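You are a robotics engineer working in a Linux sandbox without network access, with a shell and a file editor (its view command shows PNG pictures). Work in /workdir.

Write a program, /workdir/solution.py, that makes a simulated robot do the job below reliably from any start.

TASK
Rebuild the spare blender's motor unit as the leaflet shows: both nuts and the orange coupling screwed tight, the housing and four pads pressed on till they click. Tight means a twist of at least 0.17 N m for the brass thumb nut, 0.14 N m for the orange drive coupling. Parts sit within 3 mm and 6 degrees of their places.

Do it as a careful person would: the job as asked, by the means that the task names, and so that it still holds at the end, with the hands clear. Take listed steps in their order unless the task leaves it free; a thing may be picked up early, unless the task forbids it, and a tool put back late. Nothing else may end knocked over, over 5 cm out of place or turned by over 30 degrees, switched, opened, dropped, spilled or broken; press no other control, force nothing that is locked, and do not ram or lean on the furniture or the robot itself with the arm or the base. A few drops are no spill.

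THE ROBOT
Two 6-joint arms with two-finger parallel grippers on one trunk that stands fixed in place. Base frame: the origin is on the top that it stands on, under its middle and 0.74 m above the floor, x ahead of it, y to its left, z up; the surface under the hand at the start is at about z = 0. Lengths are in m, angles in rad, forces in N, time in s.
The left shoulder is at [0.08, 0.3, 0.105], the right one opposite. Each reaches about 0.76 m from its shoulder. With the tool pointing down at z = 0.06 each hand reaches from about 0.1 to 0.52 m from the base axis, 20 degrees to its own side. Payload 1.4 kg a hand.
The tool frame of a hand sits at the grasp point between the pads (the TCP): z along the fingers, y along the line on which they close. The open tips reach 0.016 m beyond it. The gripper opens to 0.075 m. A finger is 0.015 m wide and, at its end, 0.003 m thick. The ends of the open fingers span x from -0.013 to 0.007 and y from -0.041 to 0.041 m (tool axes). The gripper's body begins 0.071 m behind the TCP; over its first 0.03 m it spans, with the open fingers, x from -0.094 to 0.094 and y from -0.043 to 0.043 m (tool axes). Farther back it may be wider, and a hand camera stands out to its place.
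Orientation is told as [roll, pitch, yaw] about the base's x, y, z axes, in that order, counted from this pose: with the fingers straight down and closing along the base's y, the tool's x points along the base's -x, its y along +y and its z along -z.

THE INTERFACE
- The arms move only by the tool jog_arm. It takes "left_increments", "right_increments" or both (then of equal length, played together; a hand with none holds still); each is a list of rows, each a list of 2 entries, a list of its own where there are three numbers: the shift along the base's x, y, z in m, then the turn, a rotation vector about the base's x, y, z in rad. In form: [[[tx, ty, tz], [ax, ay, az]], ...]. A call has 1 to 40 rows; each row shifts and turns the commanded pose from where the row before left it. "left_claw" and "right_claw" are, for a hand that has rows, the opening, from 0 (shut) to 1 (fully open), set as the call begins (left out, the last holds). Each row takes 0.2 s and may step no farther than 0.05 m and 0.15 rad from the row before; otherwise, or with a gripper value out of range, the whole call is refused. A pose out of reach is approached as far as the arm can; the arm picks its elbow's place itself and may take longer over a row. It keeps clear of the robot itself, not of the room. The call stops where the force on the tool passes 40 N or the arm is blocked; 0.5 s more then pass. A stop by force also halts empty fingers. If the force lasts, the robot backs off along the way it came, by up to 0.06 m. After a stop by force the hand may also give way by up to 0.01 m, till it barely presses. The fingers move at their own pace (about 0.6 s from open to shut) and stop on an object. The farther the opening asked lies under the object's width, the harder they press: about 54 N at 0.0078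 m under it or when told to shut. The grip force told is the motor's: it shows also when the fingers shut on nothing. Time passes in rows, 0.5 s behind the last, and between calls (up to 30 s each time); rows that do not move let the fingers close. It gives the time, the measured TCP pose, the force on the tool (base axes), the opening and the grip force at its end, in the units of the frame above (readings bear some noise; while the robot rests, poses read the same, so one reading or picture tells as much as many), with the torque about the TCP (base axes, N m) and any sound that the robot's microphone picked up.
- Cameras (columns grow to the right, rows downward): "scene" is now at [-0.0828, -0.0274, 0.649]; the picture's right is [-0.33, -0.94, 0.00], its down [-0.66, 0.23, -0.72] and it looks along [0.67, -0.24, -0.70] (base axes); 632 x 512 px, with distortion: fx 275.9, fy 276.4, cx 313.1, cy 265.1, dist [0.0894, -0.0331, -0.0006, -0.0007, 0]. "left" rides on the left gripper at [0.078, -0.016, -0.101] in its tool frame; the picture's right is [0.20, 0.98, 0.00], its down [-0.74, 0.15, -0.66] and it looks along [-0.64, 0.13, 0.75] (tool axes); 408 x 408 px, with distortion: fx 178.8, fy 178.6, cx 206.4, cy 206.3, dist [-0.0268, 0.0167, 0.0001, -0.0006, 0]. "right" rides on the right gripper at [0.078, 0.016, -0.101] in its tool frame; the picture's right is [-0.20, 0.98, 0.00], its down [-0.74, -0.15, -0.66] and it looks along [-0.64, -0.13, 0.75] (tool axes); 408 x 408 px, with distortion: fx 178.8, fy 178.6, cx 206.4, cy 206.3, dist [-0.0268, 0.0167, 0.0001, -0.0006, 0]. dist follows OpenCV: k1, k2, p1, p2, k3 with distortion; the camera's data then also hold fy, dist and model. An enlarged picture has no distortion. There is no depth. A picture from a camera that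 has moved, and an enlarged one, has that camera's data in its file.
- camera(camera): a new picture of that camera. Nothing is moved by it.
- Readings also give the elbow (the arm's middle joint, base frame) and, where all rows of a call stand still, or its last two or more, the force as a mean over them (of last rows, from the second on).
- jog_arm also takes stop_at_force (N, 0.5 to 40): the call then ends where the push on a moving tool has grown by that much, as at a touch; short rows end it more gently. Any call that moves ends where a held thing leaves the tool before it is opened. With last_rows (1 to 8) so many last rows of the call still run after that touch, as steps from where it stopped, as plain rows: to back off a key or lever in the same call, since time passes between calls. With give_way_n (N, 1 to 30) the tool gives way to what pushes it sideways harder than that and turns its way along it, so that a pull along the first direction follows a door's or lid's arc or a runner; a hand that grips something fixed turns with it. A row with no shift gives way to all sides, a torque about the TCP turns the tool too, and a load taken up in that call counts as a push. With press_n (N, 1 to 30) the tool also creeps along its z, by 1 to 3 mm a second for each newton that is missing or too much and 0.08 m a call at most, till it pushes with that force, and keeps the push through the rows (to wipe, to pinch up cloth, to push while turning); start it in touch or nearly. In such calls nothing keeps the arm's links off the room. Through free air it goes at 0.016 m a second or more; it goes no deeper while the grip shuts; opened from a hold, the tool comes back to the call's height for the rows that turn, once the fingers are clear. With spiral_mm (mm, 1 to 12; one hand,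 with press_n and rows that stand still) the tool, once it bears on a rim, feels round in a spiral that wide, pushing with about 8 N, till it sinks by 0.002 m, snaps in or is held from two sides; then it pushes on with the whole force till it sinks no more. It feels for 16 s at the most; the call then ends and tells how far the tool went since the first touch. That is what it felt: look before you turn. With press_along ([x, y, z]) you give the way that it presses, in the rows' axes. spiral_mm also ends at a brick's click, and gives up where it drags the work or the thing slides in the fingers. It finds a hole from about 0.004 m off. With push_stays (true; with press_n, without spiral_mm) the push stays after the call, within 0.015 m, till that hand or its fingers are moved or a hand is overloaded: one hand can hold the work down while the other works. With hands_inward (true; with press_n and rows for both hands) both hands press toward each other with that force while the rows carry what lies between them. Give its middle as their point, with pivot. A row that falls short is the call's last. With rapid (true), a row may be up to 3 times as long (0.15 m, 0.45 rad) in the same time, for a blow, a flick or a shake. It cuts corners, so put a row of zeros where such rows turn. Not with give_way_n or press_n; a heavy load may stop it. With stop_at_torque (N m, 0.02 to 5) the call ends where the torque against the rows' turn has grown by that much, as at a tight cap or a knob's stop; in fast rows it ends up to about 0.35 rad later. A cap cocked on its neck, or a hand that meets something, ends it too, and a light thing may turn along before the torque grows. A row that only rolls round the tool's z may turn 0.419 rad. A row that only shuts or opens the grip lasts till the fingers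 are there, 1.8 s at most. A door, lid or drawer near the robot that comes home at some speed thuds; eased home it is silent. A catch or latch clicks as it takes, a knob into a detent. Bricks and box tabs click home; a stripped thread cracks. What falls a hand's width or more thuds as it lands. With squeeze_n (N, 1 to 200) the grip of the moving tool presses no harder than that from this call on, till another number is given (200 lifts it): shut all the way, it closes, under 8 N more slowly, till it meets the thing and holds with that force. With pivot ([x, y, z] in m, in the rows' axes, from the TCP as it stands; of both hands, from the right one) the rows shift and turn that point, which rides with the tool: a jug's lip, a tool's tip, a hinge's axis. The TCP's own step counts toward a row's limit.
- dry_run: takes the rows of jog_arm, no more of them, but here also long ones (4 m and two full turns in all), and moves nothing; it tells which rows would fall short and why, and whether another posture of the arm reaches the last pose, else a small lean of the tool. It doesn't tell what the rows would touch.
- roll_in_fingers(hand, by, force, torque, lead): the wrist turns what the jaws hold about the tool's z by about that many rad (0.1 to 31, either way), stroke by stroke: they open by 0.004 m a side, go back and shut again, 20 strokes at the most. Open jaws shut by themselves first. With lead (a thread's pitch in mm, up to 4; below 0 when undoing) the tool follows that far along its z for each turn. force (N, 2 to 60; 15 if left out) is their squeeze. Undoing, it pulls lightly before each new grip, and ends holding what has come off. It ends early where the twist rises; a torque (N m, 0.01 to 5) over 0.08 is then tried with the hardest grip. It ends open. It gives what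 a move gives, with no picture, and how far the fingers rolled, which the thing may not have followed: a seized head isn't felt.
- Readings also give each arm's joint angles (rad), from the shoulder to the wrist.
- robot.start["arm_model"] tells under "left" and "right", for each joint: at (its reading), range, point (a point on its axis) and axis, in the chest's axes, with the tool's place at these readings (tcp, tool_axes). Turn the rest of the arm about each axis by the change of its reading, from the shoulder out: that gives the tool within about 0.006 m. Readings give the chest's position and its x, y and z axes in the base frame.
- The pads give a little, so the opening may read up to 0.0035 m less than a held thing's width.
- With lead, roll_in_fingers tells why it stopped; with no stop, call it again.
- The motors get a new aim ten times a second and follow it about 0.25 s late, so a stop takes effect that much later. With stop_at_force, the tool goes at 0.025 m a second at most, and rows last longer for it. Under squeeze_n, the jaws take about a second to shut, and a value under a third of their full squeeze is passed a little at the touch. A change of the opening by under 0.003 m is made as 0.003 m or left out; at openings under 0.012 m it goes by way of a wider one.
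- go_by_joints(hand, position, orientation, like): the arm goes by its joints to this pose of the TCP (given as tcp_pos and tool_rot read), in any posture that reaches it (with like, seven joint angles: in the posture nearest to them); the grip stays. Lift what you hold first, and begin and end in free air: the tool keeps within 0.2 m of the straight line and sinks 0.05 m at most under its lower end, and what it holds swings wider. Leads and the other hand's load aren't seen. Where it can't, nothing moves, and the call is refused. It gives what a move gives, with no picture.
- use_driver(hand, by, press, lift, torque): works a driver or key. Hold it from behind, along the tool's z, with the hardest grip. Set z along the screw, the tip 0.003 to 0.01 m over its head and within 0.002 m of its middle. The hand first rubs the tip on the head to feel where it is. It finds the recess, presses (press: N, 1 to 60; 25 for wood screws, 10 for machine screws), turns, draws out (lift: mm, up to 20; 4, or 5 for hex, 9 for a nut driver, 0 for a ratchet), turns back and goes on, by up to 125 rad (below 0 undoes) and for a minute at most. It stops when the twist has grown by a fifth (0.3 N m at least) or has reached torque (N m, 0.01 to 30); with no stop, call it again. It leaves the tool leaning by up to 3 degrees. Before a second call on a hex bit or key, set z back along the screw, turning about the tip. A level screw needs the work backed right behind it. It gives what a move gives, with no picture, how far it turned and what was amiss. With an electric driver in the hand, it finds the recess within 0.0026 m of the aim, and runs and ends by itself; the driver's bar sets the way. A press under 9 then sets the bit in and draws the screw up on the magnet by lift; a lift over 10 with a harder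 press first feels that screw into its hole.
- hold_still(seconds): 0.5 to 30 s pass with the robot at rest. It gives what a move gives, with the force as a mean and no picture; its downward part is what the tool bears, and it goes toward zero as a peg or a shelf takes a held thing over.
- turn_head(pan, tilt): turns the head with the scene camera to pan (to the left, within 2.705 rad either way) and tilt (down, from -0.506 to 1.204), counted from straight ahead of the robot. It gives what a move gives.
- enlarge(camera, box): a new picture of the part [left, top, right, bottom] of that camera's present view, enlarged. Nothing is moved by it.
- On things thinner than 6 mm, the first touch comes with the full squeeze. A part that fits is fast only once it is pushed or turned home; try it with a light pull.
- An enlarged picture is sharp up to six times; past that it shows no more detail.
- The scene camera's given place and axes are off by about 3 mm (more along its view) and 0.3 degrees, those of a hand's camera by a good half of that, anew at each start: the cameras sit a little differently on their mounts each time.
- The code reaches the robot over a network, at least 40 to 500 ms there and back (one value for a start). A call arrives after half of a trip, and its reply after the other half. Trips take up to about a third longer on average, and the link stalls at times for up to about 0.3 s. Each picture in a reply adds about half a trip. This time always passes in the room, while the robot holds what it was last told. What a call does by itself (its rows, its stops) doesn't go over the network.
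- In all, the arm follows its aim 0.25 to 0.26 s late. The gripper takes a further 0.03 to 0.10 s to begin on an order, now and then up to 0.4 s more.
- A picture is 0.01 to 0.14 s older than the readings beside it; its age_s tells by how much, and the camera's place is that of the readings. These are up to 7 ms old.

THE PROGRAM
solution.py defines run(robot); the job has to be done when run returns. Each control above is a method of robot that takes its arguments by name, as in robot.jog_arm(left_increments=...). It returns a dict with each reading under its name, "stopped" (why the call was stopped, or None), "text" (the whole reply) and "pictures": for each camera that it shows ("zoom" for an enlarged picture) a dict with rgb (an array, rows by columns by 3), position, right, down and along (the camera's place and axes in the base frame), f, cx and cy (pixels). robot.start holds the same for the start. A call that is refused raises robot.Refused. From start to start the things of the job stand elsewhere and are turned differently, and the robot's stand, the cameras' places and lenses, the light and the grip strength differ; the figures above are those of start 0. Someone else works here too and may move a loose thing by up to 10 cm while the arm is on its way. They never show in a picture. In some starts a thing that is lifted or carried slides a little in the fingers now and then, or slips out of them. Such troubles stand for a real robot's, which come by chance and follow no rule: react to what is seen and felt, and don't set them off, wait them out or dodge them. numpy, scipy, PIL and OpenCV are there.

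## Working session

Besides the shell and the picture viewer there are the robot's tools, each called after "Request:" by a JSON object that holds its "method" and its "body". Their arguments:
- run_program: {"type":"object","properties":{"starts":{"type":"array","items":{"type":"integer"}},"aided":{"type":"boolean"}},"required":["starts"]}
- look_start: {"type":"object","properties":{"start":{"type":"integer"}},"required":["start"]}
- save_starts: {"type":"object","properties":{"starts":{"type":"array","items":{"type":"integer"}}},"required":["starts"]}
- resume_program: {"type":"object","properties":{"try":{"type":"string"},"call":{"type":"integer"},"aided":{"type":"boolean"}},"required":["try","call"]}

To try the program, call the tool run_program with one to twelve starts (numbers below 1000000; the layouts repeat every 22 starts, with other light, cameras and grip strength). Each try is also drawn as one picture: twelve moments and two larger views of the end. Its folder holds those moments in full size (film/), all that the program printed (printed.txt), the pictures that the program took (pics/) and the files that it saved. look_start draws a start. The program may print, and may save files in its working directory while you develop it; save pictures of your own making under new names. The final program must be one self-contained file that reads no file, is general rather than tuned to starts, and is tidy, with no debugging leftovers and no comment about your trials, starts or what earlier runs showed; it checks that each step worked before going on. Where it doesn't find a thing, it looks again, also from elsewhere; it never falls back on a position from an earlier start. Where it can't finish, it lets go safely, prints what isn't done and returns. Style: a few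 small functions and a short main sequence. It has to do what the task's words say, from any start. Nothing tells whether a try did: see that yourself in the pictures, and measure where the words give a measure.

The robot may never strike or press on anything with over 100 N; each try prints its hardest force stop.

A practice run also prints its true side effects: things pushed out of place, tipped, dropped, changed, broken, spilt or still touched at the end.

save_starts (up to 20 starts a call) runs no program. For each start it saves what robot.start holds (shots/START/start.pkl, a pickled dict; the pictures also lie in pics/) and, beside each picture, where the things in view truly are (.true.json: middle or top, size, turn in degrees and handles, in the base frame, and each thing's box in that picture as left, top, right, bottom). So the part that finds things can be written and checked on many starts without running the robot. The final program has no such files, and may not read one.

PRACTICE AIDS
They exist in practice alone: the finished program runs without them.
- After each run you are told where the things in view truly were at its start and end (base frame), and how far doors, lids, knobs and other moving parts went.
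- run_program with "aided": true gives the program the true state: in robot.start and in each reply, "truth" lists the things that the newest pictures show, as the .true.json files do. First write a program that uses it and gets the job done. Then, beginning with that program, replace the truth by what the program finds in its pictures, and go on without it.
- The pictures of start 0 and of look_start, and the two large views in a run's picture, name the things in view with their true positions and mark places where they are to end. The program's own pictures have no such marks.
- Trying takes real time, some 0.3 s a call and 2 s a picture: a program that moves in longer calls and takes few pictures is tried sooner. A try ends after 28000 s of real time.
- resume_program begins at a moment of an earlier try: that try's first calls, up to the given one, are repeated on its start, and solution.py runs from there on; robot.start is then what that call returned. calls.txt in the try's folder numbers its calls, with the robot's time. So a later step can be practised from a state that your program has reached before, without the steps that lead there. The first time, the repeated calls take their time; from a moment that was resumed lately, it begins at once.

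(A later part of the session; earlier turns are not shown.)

```bash
cd /workdir; wc -l src/*.py; ls
```

```text
  193 src/a_geometry.py
  138 src/b_vision.py
  120 src/c_parts.py
   95 src/c_search.py
  193 src/d_arm.py
   56 src/e_plan.py
  195 src/f_bench.py
  112 src/g_job.py
  294 src/h_build.py
 1396 total
__pycache__
an1.py
an2.py
an3.py
an4.py
bias.py
bias2.py
build.py
cal1.py
cal2.py
cal3.py
cal4.py
cal5.py
cal6.py
cal7.py
cal8.py
calib.py
ck.py
clicks.py
cv.py
dev.py
devrun.py
devsolution.py
devtruth.py
ed.py
fails.py
fake.py
final_v025.py
lg.sh
mont.py
old_test010.py
pics
runs
sheet.py
shots
solution.py
src
src_v019
src_v021
src_v022
src_v023
src_v024
src_v025
start0
stats.py
tight.py
vis0.py
viz.py
```

```bash
cd /workdir; cat src/a_geometry.py src/b_vision.py
```

```text
import contextlib
import functools
import itertools
import re

import cv2
import numpy as np
from scipy.spatial import ConvexHull
from scipy.spatial.transform import Rotation

cv2.setNumThreads(1)
MM = 0.001
DOWN = np.diag([-1.0, 1.0, -1.0])


class Trouble(Exception):
    """A step did not work."""


# ---------------------------------------------------------------- poses

def turn(vector):
    return cv2.Rodrigues(np.array(vector, float))[0]


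def turn_of(R):
    return Rotation.from_matrix(R).as_rotvec()


def pose(position=(0, 0, 0), R=np.eye(3)):
    T = np.eye(4)
    T[:3, :3], T[:3, 3] = R, position
    return T


def standing(x, y, z, yaw=0.0):
    return pose((x, y, z), turn((0, 0, yaw)))


def pointing(position, yaw, tilt=0.0):
    """A tool pose: heading yaw, the fingers tilted forward from straight down."""
    return pose(position, turn((0, 0, yaw)) @ turn((0, -tilt, 0)) @ DOWN)


def raised(T, dz):
    return pose((0, 0, dz)) @ T


def yaw_of(T):
    return np.arctan2(T[1, 0] - T[0, 1], T[0, 0] + T[1, 1])


def upright(T, z=None):
    return standing(T[0, 3], T[1, 3], T[2, 3] if z is None else z, yaw_of(T))


def wrap(angle, period=2 * np.pi):
    return (angle + period / 2) % period - period / 2


def gap(A, B):
    """The shift and the turn, in base axes, that lead from pose A to pose B."""
    return np.r_[B[:3, 3] - A[:3, 3], turn_of(B[:3, :3] @ A[:3, :3].T)]


def apply(T, points):
    return points @ T[:3, :3].T + T[:3, 3]


inv, norm = np.linalg.inv, np.linalg.norm


# ---------------------------------------------------------------- shapes (given in mm, kept in m)

def rim(x, y, z, hx, hy, r, spacing):
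    """Points and tangents round a level rounded rectangle."""
    points, tangents = [], []
    n = max(4, int(np.ceil(r * np.pi / 2 / spacing))) if r else 0
    for k, signs in enumerate([(1, 1), (-1, 1), (-1, -1), (1, -1)]):
        straight = 2 * ((hy if k % 2 else hx) - r)
        m = round(straight / spacing)
        a = np.r_[k + (np.arange(n) + 0.5) / max(n, 1), np.full(m, k + 1)] * np.pi / 2
        run = np.r_[np.zeros(n), (np.arange(m) + 0.5) / max(m, 1) * straight]
        t = np.c_[-np.sin(a), np.cos(a), 0 * a]
        corner = (x + signs[0] * (hx - r), y + signs[1] * (hy - r), z)
        points.append(corner + r * np.c_[np.cos(a), np.sin(a), 0 * a] + run[:, None] * t)
        tangents.append(t)
    return np.vstack(points) * MM, np.vstack(tangents)


def segment(a, b, spacing):
    a, b = np.array(a, float), np.array(b, float)
    n = max(2, int(norm(b - a) / spacing))
    return (a + np.outer((np.arange(n) + 0.5) / n, b - a)) * MM, np.tile((b - a) / norm(b - a), (n, 1))


def hull(points):
    """The bounding planes of a convex body."""
    return np.unique(np.round(ConvexHull(points).equations, 6), axis=0)


class Solid:
    """An upright cylinder or rounded box, wider by flare at its foot; with no height, a level outline.

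    shows names the edges that a picture shows clearly: t(op rim), b(ottom rim), s(ides).
    """

    def __init__(self, x, y, z0, z1, r, half=None, flare=0.0, shows="ts"):
        hx, hy = half or (r, r)
        self.size, self.shows = (x, y, z0, z1, r, hx, hy, flare), shows
        self.spacing = float(np.clip((hx + hy) / 16, 0.9, 3))
        ends = {"t": (z1, 0), "b": (z0, flare)}
        self.rims = [rim(x, y, z, hx + g, hy + g, r and r + g, self.spacing)
                     for key, (z, g) in ends.items() if key in shows]
        self.planes, self.surface = None, np.zeros((0, 3))
        if z1 > z0:
            self.planes = hull(self.rings([(z0 + 0.15, flare - 0.15), (z1 - 0.15, -0.15)], 1e3))
            sides = np.linspace((z0, flare), (z1, 0), int((z1 - z0) / 8) + 2)
            self.surface = self.rings([*sides, *[(z1, -g) for g in np.arange(8, min(hx, hy), 8)]], 8)

    def rings(self, levels, spacing):
        """Points round the solid at these heights, each with its growth in width."""
        x, y, _, _, r, hx, hy, _ = self.size
        return np.vstack([rim(x, y, z, hx + g, hy + g, max(r + g, 0.3), spacing)[0] for z, g in levels])

    def edges(self, eye):
        """Points and tangents of the rims, and of the sides as seen from eye."""
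        x, y, z0, z1, r, hx, hy, flare = self.size
        found = list(self.rims)
        if z1 > z0 and "s" in self.shows:
            for signs in {(a * (hx > r), b * (hy > r)) for a in (1, -1) for b in (1, -1)}:
                centre = np.array([x + signs[0] * (hx - r), y + signs[1] * (hy - r)])
                d = eye[:2] / MM - centre
                spread = np.arccos(np.clip((r + flare * (z1 - eye[2] / MM) / (z1 - z0)) / norm(d), -1, 1))
                for a in np.arctan2(d[1], d[0]) + np.array([spread, -spread])[:2 if r else 1]:
                    n = np.array([np.cos(a), np.sin(a)])
                    if not r or (0 < spread < np.pi and min(n * signs) >= 0):
                        found.append(segment([*centre + (r + flare) * n, z0], [*centre + r * n, z1],
                                             1.3 * self.spacing))
        return found


class Wire:
    """A line of straight edges that hides nothing."""
    planes, surface = None, np.zeros((0, 3))

    def __init__(self, *points):
        self.lines = [segment(a, b, 0.8) for a, b in zip(points, points[1:])]

    def edges(self, eye):
        return self.lines


class Mark(Wire):
    """A line on a shape's -x face, which counts only where that face is seen fairly squarely."""

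    def edges(self, eye):
        return self.lines if self.lines[0][0][0, 0] - eye[0] > 0.25 * norm(eye) else []


class Shield(Wire):
    """A body that hides edges and shows none."""

    def __init__(self, planes):
        self.lines, self.planes = [], planes


def hole(x, y, z, r):
    return Solid(x, y, z, z, r)


def bodies(shape, T):
    """The planes of a shape's solids, with the shape at pose T."""
    return [s.planes @ inv(T) for s in shape if s.planes is not None]


def grown(planes, by):
    return planes - (0, 0, 0, by)


def hidden(points, eye, planes):
    """Which points the convex body hides from eye."""
    a, b = (planes[:, :3] @ np.atleast_2d(p).T + planes[:, 3:] for p in (points, eye))
    out = ~((a > 0) & (b > 0)).any(0)
    a = a[:, out]
    t = a / (a - b + 1e-15)
    out[out] = np.where(a > 0, t, 0).max(0) < np.where(b > 0, t, 1).min(0)
    return out


def clearance(points, obstacles):
    """Roughly the least distance from the points to the convex obstacles; below 0 inside one."""
    return min((p[:, :3] @ points.T + p[:, 3:]).max(0).min(initial=1.0) for p in obstacles)
from a_geometry import *  # dev


# ---------------------------------------------------------------- pictures

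def camera_pose(picture):
    axes = np.c_[picture["right"], picture["down"], picture["along"]]
    return pose(picture["position"], Rotation.from_matrix(axes).as_matrix())


class View:
    """An undistorted picture, its camera's pose, and the bodies that are known to block it."""

    def __init__(self, picture, T, blockers=()):
        self.rgb, self.f, self.centre = picture["rgb"], picture["f"], np.array([picture["cx"], picture["cy"]])
        self.T, self.blockers = T, list(blockers)

    def tones(self):
        return cv2.GaussianBlur(np.sqrt(self.rgb + np.float32(4)), (0, 0), 0.8)

    def pixels(self, points):
        X = apply(inv(self.T), points)
        return self.centre + self.f * X[..., :2] / np.maximum(X[..., 2:], 0.01)

    def slid(self, T, z):
        """Pose T slid along the line of sight to height z."""
        ray = T[:3, 3] - self.T[:3, 3]
        return pose(ray * (z - T[2, 3]) / ray[2]) @ T

    def inside(self, pixels):
        return ((pixels > 4) & (pixels < np.array(self.rgb.shape[1::-1]) - 5)).all(-1)

    def sample(self, pixels):
        u = pixels.astype(np.float32)
        return cv2.remap(self.tones, u[..., 0], u[..., 1], cv2.INTER_LINEAR, borderMode=cv2.BORDER_REPLICATE)

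    def outline(self, shape, T, others=()):
        """The points and tangents, in the shape's own frame, of its edges that are in sight at pose T."""
        eye = (inv(T) @ self.T)[:3, 3]
        P, D = (np.vstack(c) for c in zip(*[e for s in shape for e in s.edges(eye)]))
        keep = self.inside(self.pixels(apply(T, P)))
        for planes in [b @ T for b in [*self.blockers, *others]] + bodies(shape, np.eye(4)):
            keep[keep] = ~hidden(P[keep], eye, planes)
        return P[keep], D[keep]

    def normals(self, P, D, T):
        U = self.pixels(apply(T, P))
        d = self.pixels(apply(T, P + 1e-5 * D)) - U
        return U, np.c_[-d[:, 1], d[:, 0]] / (norm(d, axis=1)[:, None] + 1e-12)

    def edges_near(self, U, N, reach):
        """For each pixel, the best edge within reach along its normal, and the strength of that edge."""
        k = np.arange(-int(reach) - 3, int(reach) + 4)
        line = U[:, None] + k[:, None] * N[:, None]
        profile = sum(self.sample(line + j * N[:, None, ::-1] * (1, -1)) for j in (-1.5, 0, 1.5)) / 3
        g = norm(profile[:, 2:] - profile[:, :-2], axis=2) / 2
        mid, k, i = g[:, 1:-1], k[2:-2], np.arange(len(U))
        merit = ((mid >= g[:, :-2]) & (mid > g[:, 2:])) * np.minimum(mid, 0.5 + 0.2 * mid)
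        j = (merit * np.exp(-0.5 * (k / (0.6 * reach)) ** 2)).argmax(1)
        a, b, c, found = g[i, j], g[i, j + 1], g[i, j + 2], merit[i, j] > 0
        offset = k[j] + 0.5 * (a - c) / np.minimum(a - 2 * b + c, -1e-6)
        return U + (offset * found)[:, None] * N, b * found


def edge_maps(tones, blur):
    """How clearly an edge runs through each pixel, for eight directions of its normal."""
    smooth = cv2.GaussianBlur(tones, (0, 0), blur)
    gx, gy = (cv2.Sobel(smooth, -1, *d, scale=max(blur, 1) / 8) for d in ((1, 0), (0, 1)))
    xx, xy, yy = (np.einsum("ijk,ijk->ij", a, b) for a, b in ((gx, gx), (gx, gy), (gy, gy)))
    angles = np.arange(8, dtype=np.float32) * np.pi / 8
    across = np.array([np.sqrt(abs(xx * c * c + 2 * xy * c * s + yy * s * s))
                       for c, s in zip(np.cos(angles), np.sin(angles))])
    return np.clip(across - np.roll(across, 4, axis=0), 0, 0.4) / 0.4


def zoom(robot, camera, wide, T, points, margin, blockers=()):
    """An enlarged view that holds the points with a margin round them; the camera is at pose T."""
    X = apply(inv(T), points)
    depth, size = np.maximum(X[:, 2:], 0.02), np.array(wide["rgb"].shape[1::-1])
    middle, spare = (wide["cx"], wide["cy"]) + wide["f"] * X[:, :2] / depth, wide["f"] * margin / depth
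    low, high = np.clip((middle - spare).min(0), 0, size), np.clip((middle + spare).max(0), 0, size)
    half = size / 2 * max(((high - low) / size).max(), 1 / 6)
    centre = np.clip((low + high) / 2, half, size - half)
    reply = robot.enlarge(camera=camera, box=[float(v) for v in (*centre - half, *centre + half)])
    return View(reply["pictures"]["zoom"], T, blockers)


def direction_bins(N):
    return np.round(np.arctan2(N[:, 1], N[:, 0]) / np.pi * 8).astype(int) % 8


def snap(view, shape, T, reach, others=()):
    """Pose T shifted across the view, by up to reach, so that the outline lies best on edges."""
    P, D = view.outline(shape, T, others)
    if len(P) < 12:
        return T
    every = len(P) // 300 + 1
    U, N = view.normals(P[::every], D[::every], T)
    per_pixel = apply(inv(view.T) @ T, P)[:, 2].mean() / view.f
    k = max(1, round(reach / per_pixel / 25))
    n = int(reach / per_pixel / k) + 1
    low, high = np.round(U).min(0) - n * k, np.round(U).max(0) + n * k + 1
    pixels = np.stack(np.meshgrid(*map(np.arange, low, high)), -1)
    maps = edge_maps(view.sample(pixels), 0.8 * k)
    total = sum(maps[b, v:v + 2 * n * k + 1:k, u:u + 2 * n * k + 1:k]
                for b, (u, v) in zip(direction_bins(N), (np.round(U) - low - n * k).astype(int)))
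    shift = (np.array(np.unravel_index(total.argmax(), total.shape))[::-1] - n) * k * per_pixel
    return pose(view.T[:3, :2] @ shift) @ T


def fit(view, shape, T, doubt, reach=0.0, others=()):
    """The pose near T at which the shape's edges lie on the picture's, and the share of them that do.

    doubt says how far T may be off: (sideways, up, tilt, yaw). reach is the width of a first rough search.
    """
    prior, stiffness = T, np.diag(1 / np.array(doubt)[[0, 0, 1, 2, 2, 3]] ** 2)
    if reach:
        T = snap(view, shape, T, reach, others)
    for stage, window in enumerate((11, 8, 6, 4.5, 3.2, 2.5, 2.5)):
        if stage % 3 == 0:
            P, D = view.outline(shape, T, others)
            if len(P) < 12:
                return T, 0.0
        U, N = view.normals(P, D, T)
        targets, strength = view.edges_near(U, N, window)
        for width in np.array([0.5, 0.3, 0.2]) * window:
            local = inv(view.T) @ T
            X = apply(local, P)
            miss = ((targets - view.pixels(apply(T, P))) * N).sum(1)
            A = (np.c_[N, -(N * X[:, :2]).sum(1) / X[:, 2]] * view.f / X[:, 2:]) @ local[:3, :3]
            J = np.c_[A, np.cross(P, A)]
            weight = 0.5 * np.clip((strength - 0.08) / 0.25, 0, 1) / (1 + (miss / width) ** 2) ** 2
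            drift = gap(np.eye(4), inv(prior) @ T)
            step = np.linalg.solve(J.T @ (J * weight[:, None]) + stiffness,
                                   J.T @ (weight * miss) - stiffness @ drift)
            T = T @ pose(step[:3], turn(step[3:]))
    return T, float(np.mean((abs(miss) < 1) & (strength > 0.15)))
```

```bash
cd /workdir; cat src/c_parts.py src/c_search.py
```

```text
from b_vision import *  # dev


# ---------------------------------------------------------------- the parts

class Part:
    """A kind of part. Its frame is at the middle of its foot; the switch's side of the unit is -x.

    colour: that of the first solid's top, as in tint().
    grip: the width between the fingers, the height of their tips over the foot, the top of what they hold.
    seats: (x, y, z, entry) in the chassis's frame, where entry is the foot's height as it meets its guide.
    period: the turn after which it looks the same, 0 if it is round.
    across: the heading of the hand that it has to be gripped with, if any.
    """

    def __init__(self, name, shape, colour, grip, seats, period=0.0, squeeze=25, across=None):
        self.name, self.shape, self.colour = name, shape, np.array(colour, np.float32)
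        self.period, self.squeeze, self.across = period, squeeze, across
        self.width, self.tips, self.top = np.array(grip) * MM
        self.seats = [(pose(np.array(s[:3]) * MM), (s[3] - s[2]) * MM) for s in seats]
        self.surface = np.vstack([s.surface for s in shape])
        self.radius, self.height = norm(self.surface[:, :2], axis=1).max(), self.surface[:, 2].max()
        self.envelope = hull(self.surface)


def tube(r, bore, height):
    return [Solid(0, 0, 0, height, r, shows="tbs"), hole(0, 0, height, bore)]


CORNERS = [(1, 1), (-1, -1), (1, -1), (-1, 1)]
PINS = [(22 * a, 46 * b, 88 if a == b else 80.3) for a, b in CORNERS]
PEGS = [(44 * a, 44 * b) for a, b in CORNERS]
PEG = [Solid(0, 0, 0.3, 6.6, 3.6, shows="bs"), hole(0, 0, 7.6, 2.6)]

CHASSIS = Part("chassis", [
    Solid(0, 0, 4.6, 14.7, 29.7, (78.5, 78.5), shows="tbs"),
    Solid(52.3, 0, 14.7, 25.4, 14), hole(52.3, 0, 25.4, 11.2),
    *[Solid(-66.3, y, 14.7, 30.1, 2.6) for y in (17, -17)],
    *[Solid(x, y, 14.7, 59.3, 7.5, flare=1.6) for x, y, _ in PINS],
    *[Solid(x, y, 59.3, top, 3 if top > 85 else 2.7) for x, y, top in PINS],
], (0, 0.04, -1.05), grip=(0, 0, 0), seats=[(0, 0, 0, 0)], period=2 * np.pi)
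CAPACITOR = Part("capacitor", [Solid(0, 0, 0, 41.3, 11, shows="tbs"), hole(0, 0, 42, 7.95)],
                 (0.2, -1.3, -0.2), grip=(22, 26, 41), seats=[(52.3, 0, 14.5, 25.4)])
SWITCH = Part("switch", [
    Solid(0, 0, 0, 42, 0, (9, 25), shows="tbs"), hole(0, 17.15, 42, 3.5), hole(0, -17.15, 42, 3.5),
    Solid(-13.5, 0, 7, 27, 0, (4.4, 10), shows=""),
    Mark(*[(-18, 11.3 * np.cos(a), 17.2 + 11.3 * np.sin(a)) for a in np.linspace(0, 2 * np.pi, 17)]),
], (0, 0, -1.45), grip=(18, 32, 42), seats=[(-66.3, 0, 14.5, 30.1)], period=2 * np.pi, across=np.pi / 2)
MOUNT = Part("mount", tube(8.87, 3.44, 10), (0.95, -0.27, -1.15), grip=(18, 2.5, 10),
             seats=[(x, y, 59.1, top) for x, y, top in PINS], squeeze=12)
MOTOR = Part("motor", [
    Solid(0, 0, 51.8, 55, 0, (32, 56), shows="tbs"), Solid(0, 0, 0, 51.8, 6, (28, 28), shows=""),
    Solid(0, 0, 55, 74.8, 14.85), Solid(0, 0, 74.8, 128, 3.85), *[hole(x, y, 55, 3.65) for x, y, _ in PINS],
], (0.06, -0.09, -0.8), grip=(29.7, 58, 75), seats=[(0, 0, 17.6, 36.2)], period=np.pi, squeeze=54)
NUT = Part("nut", [
    Solid(0, 0, 13.4, 14, 11, shows="t"), Solid(0, 0, 3.9, 13.4, 11.45, shows="bs"), hole(0, 0, 14, 3.35),
    Solid(0, 0, 0, 3.9, 7.1, shows="b"),
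], (0.3, -1.35, -0.9), grip=(22.8, 4, 14), seats=[(x, y, 72.2, top) for x, y, top in PINS[:2]])
FAN = Part("fan", [Solid(0, 0, 0, 2, 29, shows="t"), Solid(0, 0, 2, 18.5, 10), hole(0, 0, 18.5, 4.4)],
           (-0.65, 0.46, -1.15), grip=(20, 10, 18.5), seats=[(0, 0, 92.3, 145.6)])
HOUSING = Part("housing", [
    Solid(0, 0, 99.3, 103.8, 27, (66.6, 66.6), shows="t"), Solid(0, 0, 2.3, 99.3, 21.8, (67.1, 67.1), 7.9, "tbs"),
    Solid(0, 0, 103.8, 118.5, 21), hole(0, 0, 118.5, 5.8), *[Solid(x, y, 103.8, 111.5, 3.5) for x, y in PEGS],
    Mark((-75, -26, 2.3), (-71.6, -26, 44.2), (-71.6, 26, 44.2), (-75, 26, 2.3)),
], (0.04, -0.02, -1.45), grip=(42, 106, 118), seats=[(0, 0, 14, 55)], period=2 * np.pi, squeeze=54)
RING = Part("ring", tube(29, 21.6, 11.5), (0.04, -0.08, 0.1), grip=(58, 2.5, 11.5), seats=[(0, 0, 118, 132.5)])
WASHER = Part("washer", tube(14, 4.3, 3.8), (-0.76, -0.56, -0.5), grip=(28, -2.2, 4), seats=[(0, 0, 132.5, 146)])
COUPLING = Part("coupling", [
    Solid(0, 0, 0, 12, 15.4, shows="t"), Solid(0, 0, 0, 11, 16, shows="bs"), hole(0, 0, 12, 4.25),
    Solid(0, 0, 12, 18, 0.5, shows=""),
], (0.7, -1.2, -0.8), grip=(32, 3, 12), seats=[(0, 0, 136.3, 146)])
PAD = Part("pad", [Solid(0, 0, 0, 13.2, 9, shows="tbs"), Solid(0, 0, 0, 8.1, 9.2, shows="t")], (-0.02, 0.04, -0.26),
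           grip=(18, 4, 14), seats=[(x, y, 118.5, 125.5) for x, y in PEGS], squeeze=12)
PARTS = [CHASSIS, CAPACITOR, SWITCH, MOUNT, MOTOR, NUT, FAN, HOUSING, RING, WASHER, COUPLING, PAD]


class Thing:
    """One part and where it is."""

    def __init__(self, part, T):
        self.part, self.T, self.z, self.seated = part, T, T[2, 3], part is CHASSIS

    def __str__(self):
        return self.part.name

    def surface(self):
        return apply(self.T, self.part.surface)

    def bodies(self):
        return bodies(self.part.shape, self.T)


# ---------------------------------------------------------------- the hand, in its tool frame

TIP = 0.014
FINGER = np.array([(7, 0, 14), (7, 2.5, 14), (-8, 0, 15), (-8, 2.5, 15), (8, 0, -63), (8, 24, -55),
                   (4, 25, -63), (-62, 0, -63), (-50, 24, -63)])


def box(low, high):
    return np.array(list(itertools.product(*zip(low, high))))


SIGHT = hull(np.vstack([box((14, -8, -20), (26, 8, -12)), box((70, -20, -100), (86, 20, -92))]) * MM)


@functools.lru_cache(None)
def hand_hulls(opening):
    """The corners and planes of the two fingers, the gripper's body and its camera, at an opening in mm."""
    half = max(45, opening / 2 + 26)
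    blocks = [(FINGER + (0, opening / 2, 0)) * (1, s, 1) for s in (1, -1)]
    blocks += [box((-85, -half, -190), (9, half, -64)), box((9, -38, -135), (102, 38, -88))]
    return np.vstack(blocks) * MM, [hull(b * MM) for b in blocks]


def finger_wires(opening):
    """The fingers' edges that the hand's own camera sees, at an opening in mm."""
    lines = [[(6.45, 2.85, 12.5), (6.6, 7.45, -13.5), (6.55, 22.5, -49.5)],
             [(-6.35, 0, 13.5), (-42.4, 0, -34.5)], [(6.4, 0, 13.4), (-5.3, 0, 14.4)]]
    return [Wire(*(np.array(line) + (0, opening / 2, 0)) * (1, s, 1)) for line in lines for s in (1, -1)]
from c_parts import *  # dev


# ---------------------------------------------------------------- finding things

BENCH = (0.04, -0.72), (0.6, 0.6)  # what the arms can reach
MAT = 0.008
MAT_COLOUR = np.array((-0.25, 0.06, -0.52), np.float32)
STAND = 0.008  # the washer waits on a stand


def bench_grid(cell, z):
    (x0, y0), (x1, y1) = BENCH
    return np.stack(np.meshgrid(np.arange(x0, x1, cell), np.arange(y0, y1, cell), [z], indexing="ij"), -1)[:, :, 0]


def panorama(enlarge, rows=2, columns=5, f=1100):
    """One sharp view of the bench, pieced together from enlarged ones."""
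    xs, ys = (np.linspace(a, b, n + 1) for a, b, n in zip(*BENCH, (rows, columns)))
    views = [enlarge(box((x0, y0, 0), (x1, y1, 0.02)), 0.01)
             for x0, x1 in zip(xs, xs[1:]) for y0, y1 in zip(ys, ys[1:])]
    corners = np.vstack([(np.array([(0, 0), v.rgb.shape[1::-1]]) - v.centre) * f / v.f for v in views])
    low, size = corners.min(0), np.ptp(corners, axis=0).astype(int)
    rgb = np.zeros((*size[::-1], 3), np.uint8)
    for v in sorted(views, key=lambda v: v.f):
        cv2.warpAffine(v.rgb, np.c_[np.eye(2) * f / v.f, -v.centre * f / v.f - low], tuple(size), rgb,
                       borderMode=cv2.BORDER_TRANSPARENT)
    return View({"rgb": rgb, "f": f, "cx": -low[0], "cy": -low[1]}, views[0].T, views[0].blockers)


def table_tone(view):
    pixels = view.pixels(bench_grid(0.01, 0))
    tones = view.sample(pixels)[view.inside(pixels)]
    ranked = tones[np.argsort(tones.sum(1))]
    return ranked[int(0.75 * len(ranked)):int(0.95 * len(ranked))].mean(0)


def tint(tones, white):
    """A colour against the table's: the logarithms of red / green, blue / green and green."""
    r, g, b = np.moveaxis(2 * np.log(tones / white), -1, 0)
    return np.stack([r - g, b - g, g], -1)


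def likeness(tints, colour):
    spread = np.array([1, 1, 0], np.float32) * (0.1 + 0.2 * norm(colour[:2])) + np.float32((0, 0, 0.45))
    return np.exp(-0.5 * (((tints - colour) / spread) ** 2).sum(-1))


def find_mats(view):
    """The mats that the parts lie on, each as the corners of a rectangle."""
    grid = bench_grid(0.004, MAT)
    tints = tint(view.sample(view.pixels(grid)), table_tone(view))
    mask = (norm(tints[..., :2] - MAT_COLOUR[:2], axis=-1) < 0.12).astype(np.uint8)
    mask = cv2.morphologyEx(mask, cv2.MORPH_OPEN, np.ones((3, 3)))
    outlines = cv2.findContours(mask, cv2.RETR_EXTERNAL, cv2.CHAIN_APPROX_SIMPLE)[0]
    return [np.float32(cv2.boxPoints(cv2.minAreaRect(c))[:, ::-1] * 0.004 + BENCH[0])
            for c in outlines if cv2.contourArea(c) * 0.004 ** 2 > 0.025]


def spots(view, part, z, count):
    """The poses at height z where the outline and the colour of the part's top suit the view best."""
    face, cell = part.shape[0], 0.002 if part.radius > 0.05 else 0.001
    grid = bench_grid(cell, z + face.size[3] * MM)
    (h, w), m = grid.shape[:2], int(part.radius / cell) + 2
    tones = view.sample(view.pixels(grid))
    edges = np.pad(edge_maps(tones, 1), ((0, 0), (m, m), (m, m)))
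    colour = np.pad(likeness(tint(tones, table_tone(view)), part.colour), m)
    P, D = (c[::len(c) // 40 + 1] for c in face.rims[0])
    best, yaws = np.zeros((2, h, w), np.float32)
    for yaw in np.arange(0, np.pi, 3 * cell / part.radius) if part.period else [0]:
        R = turn((0, 0, yaw))[:2].T
        outer, inner = (np.round(k * P @ R / cell).astype(int) + m for k in (1, 0.85))
        score = sum(edges[b, i:i + h, j:j + w] for b, (i, j) in zip(direction_bins(D @ R * (1, -1)), outer))
        score *= sum(colour[i:i + h, j:j + w] for i, j in inner) / len(P) ** 2
        yaws[score > best], best = yaw, np.maximum(best, score)
    for _ in range(count):
        i, j = np.unravel_index(best.argmax(), best.shape)
        if best[i, j] > 0.15:
            yield standing(*grid[i, j, :2], z, yaws[i, j]), best[i, j]
        cv2.circle(best, (int(j), int(i)), min(m, 15), 0, -1)


def sightings(view, part, ground, count):
    """Up to count places where the part stands, the likeliest first; ground gives the bench's height at a pose."""
    found = []
    for T, promise in spots(view, part, MAT, count + 2) if count else ():
        T = view.slid(T, ground(T) + STAND * (part is WASHER))
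        fits = [(T @ standing(0, 0, 0, yaw), 0) for yaw in np.arange(0, max(part.period, 0.1), np.pi / 2)]
        for _ in range(2):
            fits = [fit(view, part.shape, near, (0.01, 0.005, 0.01, 0.05), 0.004) for near, _ in fits]
        seen, score = max(fits, key=lambda f: (f[1] - 0.3) * len(view.outline(part.shape, f[0])[0]))
        note("spot", part.name, score, promise, seen[:3, 3])
        if score > 0.5 and all(norm(gap(seen, other)[:2]) > part.radius for _, other in found):
            found.append((score * promise, view.slid(upright(seen), T[2, 3])))
    return [T for _, T in sorted(found, key=lambda f: -f[0])[:count]]
```

```bash
cd /workdir; cat src/d_arm.py src/e_plan.py
```

```text
from c_search import *  # dev


# ---------------------------------------------------------------- an arm

JOINTS = [0, 1, 3, 4, 5, 6]
REST = np.array([0, 0, 1, 1, 1, 0]) * np.pi / 2  # the joint angles at which AXES and LINKS are given
AXES = np.eye(3)[[2, 1, 1, 1, 0, 2]]
LINKS = np.array([(20, 0, 0), (0, 0, 264), (245, 0, 60), (0, 0, -74), (0, 0, 0), (-44, 0, -166.3)]) * MM
FRICTION = np.array([0.0045, 0.011, 0.01, 0.0055, 0.0045, 0.006])  # how far each joint trails its aim
STIFFNESS = np.array([80, 80, 80, 10, 10, 10])  # N m for each rad that a joint is off its aim
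FULL_OPENING = 0.075
SPARE = 0.016  # how much wider than a part the fingers open for it


class Arm:
    """One arm. Its joint readings are off by offsets, which it learns from what its camera sees."""

    def __init__(self, robot, side, readings):
        self.robot, self.side, self.readings = robot, side, readings
        model = robot.start["arm_model"][side]
        self.limits = np.array(model["range"])[JOINTS]
        self.base = np.array([*model["point"][0][:2], 0]) + robot.start["chest position"]
        mirror = np.sign(model["axis"][0][2])
        self.signs = np.array([mirror, 1, 1, 1, -mirror, -mirror])
        self.offsets, self.doubt = np.zeros(6), np.eye(6) * 0.03 ** 2
        self.mount = inv(self.forward(self.q)[0]) @ camera_pose(robot.start["pictures"][side])
        self.aim, self.clicked = self.q, False
        self.held = self.hold = self.taken_at = None

    @property
    def q(self):
        """The joint readings, made finer by the reading of the tool's place."""
        q = np.array(self.readings[self.side + "_joint angles"])[JOINTS]
        T, J = self.forward(q)
        return q + 0.7 * np.linalg.pinv(J[:3]) @ (self.readings[self.side + "_tcp_pos"] - T[:3, 3])

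    @property
    def opening(self):
        return self.readings[self.side + "_grip_width"]

    @property
    def tool(self):
        return self.tool_at(self.q)

    def tool_at(self, q):
        return self.forward(q + self.offsets)[0]

    def bearing(self, point):
        return np.arctan2(point[1] - self.base[1], point[0] - self.base[0])

    def forward(self, q):
        """The tool's pose at these joint angles, and its Jacobian."""
        R, points, axes = np.eye(3), [self.base], []
        for axis, link, angle in zip(AXES * self.signs[:, None], LINKS, q - REST):
            axes.append(R @ axis)
            R = R @ turn(axis * angle)
            points.append(points[-1] + R @ link)
        return pose(points[-1], R @ DOWN), np.c_[np.cross(axes, points[-1] - np.array(points[:-1])), axes].T

    def solve(self, T):
        """The joint readings at which the tool is truly at T, and how far they stay inside their limits."""
        wrist = T[:3, 3] - T[:3, :3] @ DOWN @ LINKS[5]
        bearing = self.bearing(wrist)
        back = turn((0, 0, -bearing))
        R = back @ T[:3, :3] @ DOWN
        pitch, lean, roll = np.arctan2(R[0, 2], R[2, 2]), np.arcsin(-R[1, 2]), np.arctan2(R[1, 0], R[1, 1])
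        x, _, z = back @ (wrist - self.base) - LINKS[0] - turn((0, pitch, 0)) @ LINKS[3]
        upper, fore = norm(LINKS[1:3], axis=1)
        cosine = (x * x + z * z - upper ** 2 - fore ** 2) / (2 * upper * fore)
        bend = np.arccos(np.clip(cosine, -1, 1))
        shoulder = np.arctan2(x, z) - np.arctan2(fore * np.sin(bend), upper + fore * np.cos(bend))
        elbow = bend - np.arctan2(LINKS[2, 0], LINKS[2, 2])
        q = REST + self.signs * (bearing, shoulder, elbow, pitch - shoulder - elbow, lean, roll) - self.offsets
        return q, min(0.9 - cosine, *(q - self.limits[:, 0]), *(self.limits[:, 1] - q))

    def learn(self, seen, known, doubt):
        """Improve the offsets from a thing seen at one pose and known, within doubt (shift, turn), at another."""
        tool, J = self.forward(self.q + self.offsets)
        J[:3] += np.cross(J[3:].T, seen[:3, 3] - tool[:3, 3]).T
        gain = self.doubt @ J.T @ inv(J @ self.doubt @ J.T + np.diag(np.square(doubt)))
        self.offsets = self.offsets + gain @ gap(seen, known)
        self.doubt = self.doubt - gain @ J @ self.doubt
        return self.tool @ inv(tool) @ seen

    # -- moving

    def call(self, control, **arguments):
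        """Use a control, listening for a click and watching that what is held stays in the fingers."""
        try:
            reply = getattr(self.robot, control)(**arguments)
        except self.robot.Refused as refusal:
            raise Trouble(f"the {self.side} arm refused a move: {refusal}") from refusal
        self.readings.update(reply)
        self.clicked |= bool(re.search("heard:.*(snap|click)", reply["text"]))
        if self.held and (self.opening < self.held.part.width / 2 or "left the tool" in (reply["stopped"] or "")):
            lost, self.held = self.held, None
            self.grip(lost.part.width + SPARE)
            raise Trouble(f"the {lost} slipped out of the fingers")
        return reply

    def play(self, path, pace=0.035, spin=0.14, opening=None, origin=None, **options):
        """Jog through these joint readings, from origin or from where the arm is; tells why it stopped, if it did."""
        path = [self.q if origin is None else origin, *path]
        rows, poses = [], [self.forward(q)[0] for q in path]
        for A, B in zip(poses, poses[1:]):
            step = gap(A, B)
            n = int(max(norm(step[:3]) / pace, norm(step[3:]) / spin)) + 1
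            rows += [[list(step[:3] / n), list(step[3:] / n)]] * n
        if opening is not None:
            options[self.side + "_claw"] = float(np.clip(opening / FULL_OPENING, 0, 1))
        for i in range(0, len(rows), 40):
            reply = self.call("jog_arm", **{self.side + "_increments": rows[i:i + 40]}, **options)
            if reply["stopped"]:
                break
        self.aim = self.q if reply["stopped"] else self.aim + path[-1] - path[0]
        return reply["stopped"] or ""

    def joints_for(self, T):
        q, slack = self.solve(T)
        if slack < -0.03:
            raise Trouble(f"the {self.side} arm cannot reach {np.round(T[:3, 3], 3)}")
        return q

    def move(self, *poses, **options):
        return self.play([self.joints_for(T) for T in poses], **options)

    def glide(self, poses, **options):
        """Follow the poses closely, each joint aiming ahead by what its friction takes. Relax before the first."""
        path = np.array([self.joints_for(T) for T in poses])
        return self.play(path + FRICTION * np.tanh(np.gradient(path, axis=0) / 0.003), origin=self.aim, **options)

    def grip(self, opening, squeeze=200):
        self.play([self.q], opening=opening, squeeze_n=squeeze)

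    def press(self, force, seconds, **options):
        """Sink and push down with this force; gives the reply."""
        rows = {self.side + "_increments": [[[0, 0, 0], [0, 0, 0]]] * round(seconds / 0.2)}
        return self.call("jog_arm", **rows, press_n=force, press_along=[0, 0, -1], **options)

    def give(self, q):
        """How far the joints' aims have to lead for each newton of a push straight down."""
        return -self.forward(q + self.offsets)[1][2] / STIFFNESS

    def strength(self, q):
        """The hardest push down that the arm can give at these joint angles."""
        return min(35, 0.12 / -(self.forward(q + self.offsets)[1][2] @ self.give(q)))

    def push(self, least):
        """Push straight down, harder and harder till a click is heard, and ease off again."""
        self.relax()
        q = self.aim
        for force in np.linspace(least - 8, min(least + 10, self.strength(q)), 5):
            if self.clicked or self.play([q + self.give(q) * force] * 2, 0.008, 0.04, origin=self.aim):
                break
            note("pushed", force, gap(self.tool_at(q), self.tool), self.readings[self.side + "_ft_force"])
        self.relax()

    def relax(self):
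        """Make the arm aim at where it is, so that it no longer pushes or springs on when it comes free."""
        aim, now = self.q, [self.readings[f"{self.side}_{name}"] for name in ("tcp_pos", "tool_rot", "joint angles")]
        self.call("go_by_joints", hand=self.side, position=list(now[0]), orientation=list(now[1]), like=list(now[2]))
        self.aim = aim

    def line_up(self, T, within, tries=6):
        """Bring the tool to T from above, again and again till the joints' friction leaves it close enough."""
        q = self.joints_for(T)
        back = np.sign(self.solve(raised(T, 0.005))[0] - q) * (0, 0.03, 0.03, 0.02, 0, 0) + (0.02, 0, 0, 0, 0.02, 0.02)
        for attempt in range(tries):
            self.play([q + back * share for share in (1, 1, 0.5, 0.25, 0.125, 0)])
            miss = gap(self.tool, T)
            if norm(miss[:2]) < within * (1 + 0.15 * attempt) and abs(miss[2]) < 0.0015:
                break
        note("line_up", attempt, miss)

    # -- seeing

    def bodies(self):
        return [planes @ inv(self.tool) for planes in hand_hulls(round(self.opening / MM))[1]]

    def view(self, points, margin=0.01):
        """An enlarged picture from the hand's camera that holds these points."""
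        wide = self.robot.start["pictures"][self.side]
        return zoom(self.robot, self.side, wide, self.tool @ self.mount, points, margin, self.bodies()[:3])

    def find_mount(self):
        """Measure where the camera sits, from the edges of the open fingers."""
        tool, wires = self.tool, finger_wires(self.opening / MM)
        view = self.view(apply(tool, box((-0.007, -0.045, -0.035), (0.007, 0.045, TIP))), 0.004)
        view.blockers = []
        T, score = fit(view, wires, tool, (0.003, 0.003, 0.002, 0.002), 0.004)
        if score > 0.4:
            self.mount = inv(T) @ tool @ self.mount
from d_arm import *  # dev


# ---------------------------------------------------------------- planning

HOVER = 0.014  # how far over its guide a part arrives
AROUND = np.arange(-9, 10) * 0.2


def room(tool, opening, points, load=None):
    """The clearance between these points and the hand, with the planes of what it carries."""
    corners, planes = hand_hulls(round(opening / MM))
    local = apply(inv(tool), points)
    near = local[np.einsum("ij,ij->i", local, local) < 0.2 ** 2]
    high = apply(tool, corners[corners[:, 2] < 0])[:, 2].min() - MAT
    return min(high, clearance(near, planes + ([] if load is None else [load])))


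def grasp(part, T, yaw, tilt):
    """The tool pose that holds a part which stands at T."""
    tips = part.tips + 0.006 * abs(np.sin(tilt))
    overlap = min((part.top - tips) / 2, 0.007)
    middle = pointing(T[:3, 3] + (0, 0, tips + overlap), yaw, tilt)
    return middle @ pose((0.001, 0, overlap / np.cos(tilt) - TIP))


def awkwardness(arm, tool, lift, opening, points):
    """What it costs to work at this tool pose, coming from lift higher up; infinite where the arm cannot."""
    q, slack = arm.solve(tool)
    if slack < 0.06 or (slack := min(slack, arm.solve(raised(tool, lift))[1])) < 0.04:
        return np.inf
    free = min(room(raised(tool, dz), opening, points) for dz in (0, lift / 2))
    blind = clearance(apply(inv(tool), points), [SIGHT]) < 0
    return (0.15 * abs(q[5]) + 2 * max(0, 0.15 - slack) + 0.3 * blind
            + 40 * max(0, 0.012 - free) + 1000 * max(0, 0.001 - free))


def plan_grip(arm, part, start, goal, lift, points):
    """The cost and the tool poses (at start, at goal) of the best way to move a part; it ends coming down by lift."""
    best = (np.inf, None, None)
    nearby = [points[norm(points[:, :2] - T[:2, 3], axis=1) < 0.16] for T in (start, goal)]
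    picks = yaw_of(start) + part.across + np.array([0, np.pi]) if part.across else arm.bearing(start[:3, 3]) + AROUND
    for tilt in np.arange(0, 1.05, 0.1):
        @functools.cache
        def option(at_goal, yaw):
            tool = grasp(part, goal if at_goal else start, yaw, tilt)
            return awkwardness(arm, tool, lift if at_goal else 0.04, part.width + SPARE, nearby[at_goal]), tool

        for yaw in picks if tilt < best[0] else ():
            cost, pick = option(False, yaw)
            if cost + tilt < best[0]:
                yaws = (yaw + yaw_of(goal) - yaw_of(start) + np.arange(0, 6, part.period) if part.period
                        else arm.bearing(goal[:3, 3]) + AROUND)
                more, place = min((option(True, y) for y in yaws), key=lambda o: o[0])
                best = min(best, (cost + more + tilt, pick, place), key=lambda o: o[0])
    return best
```

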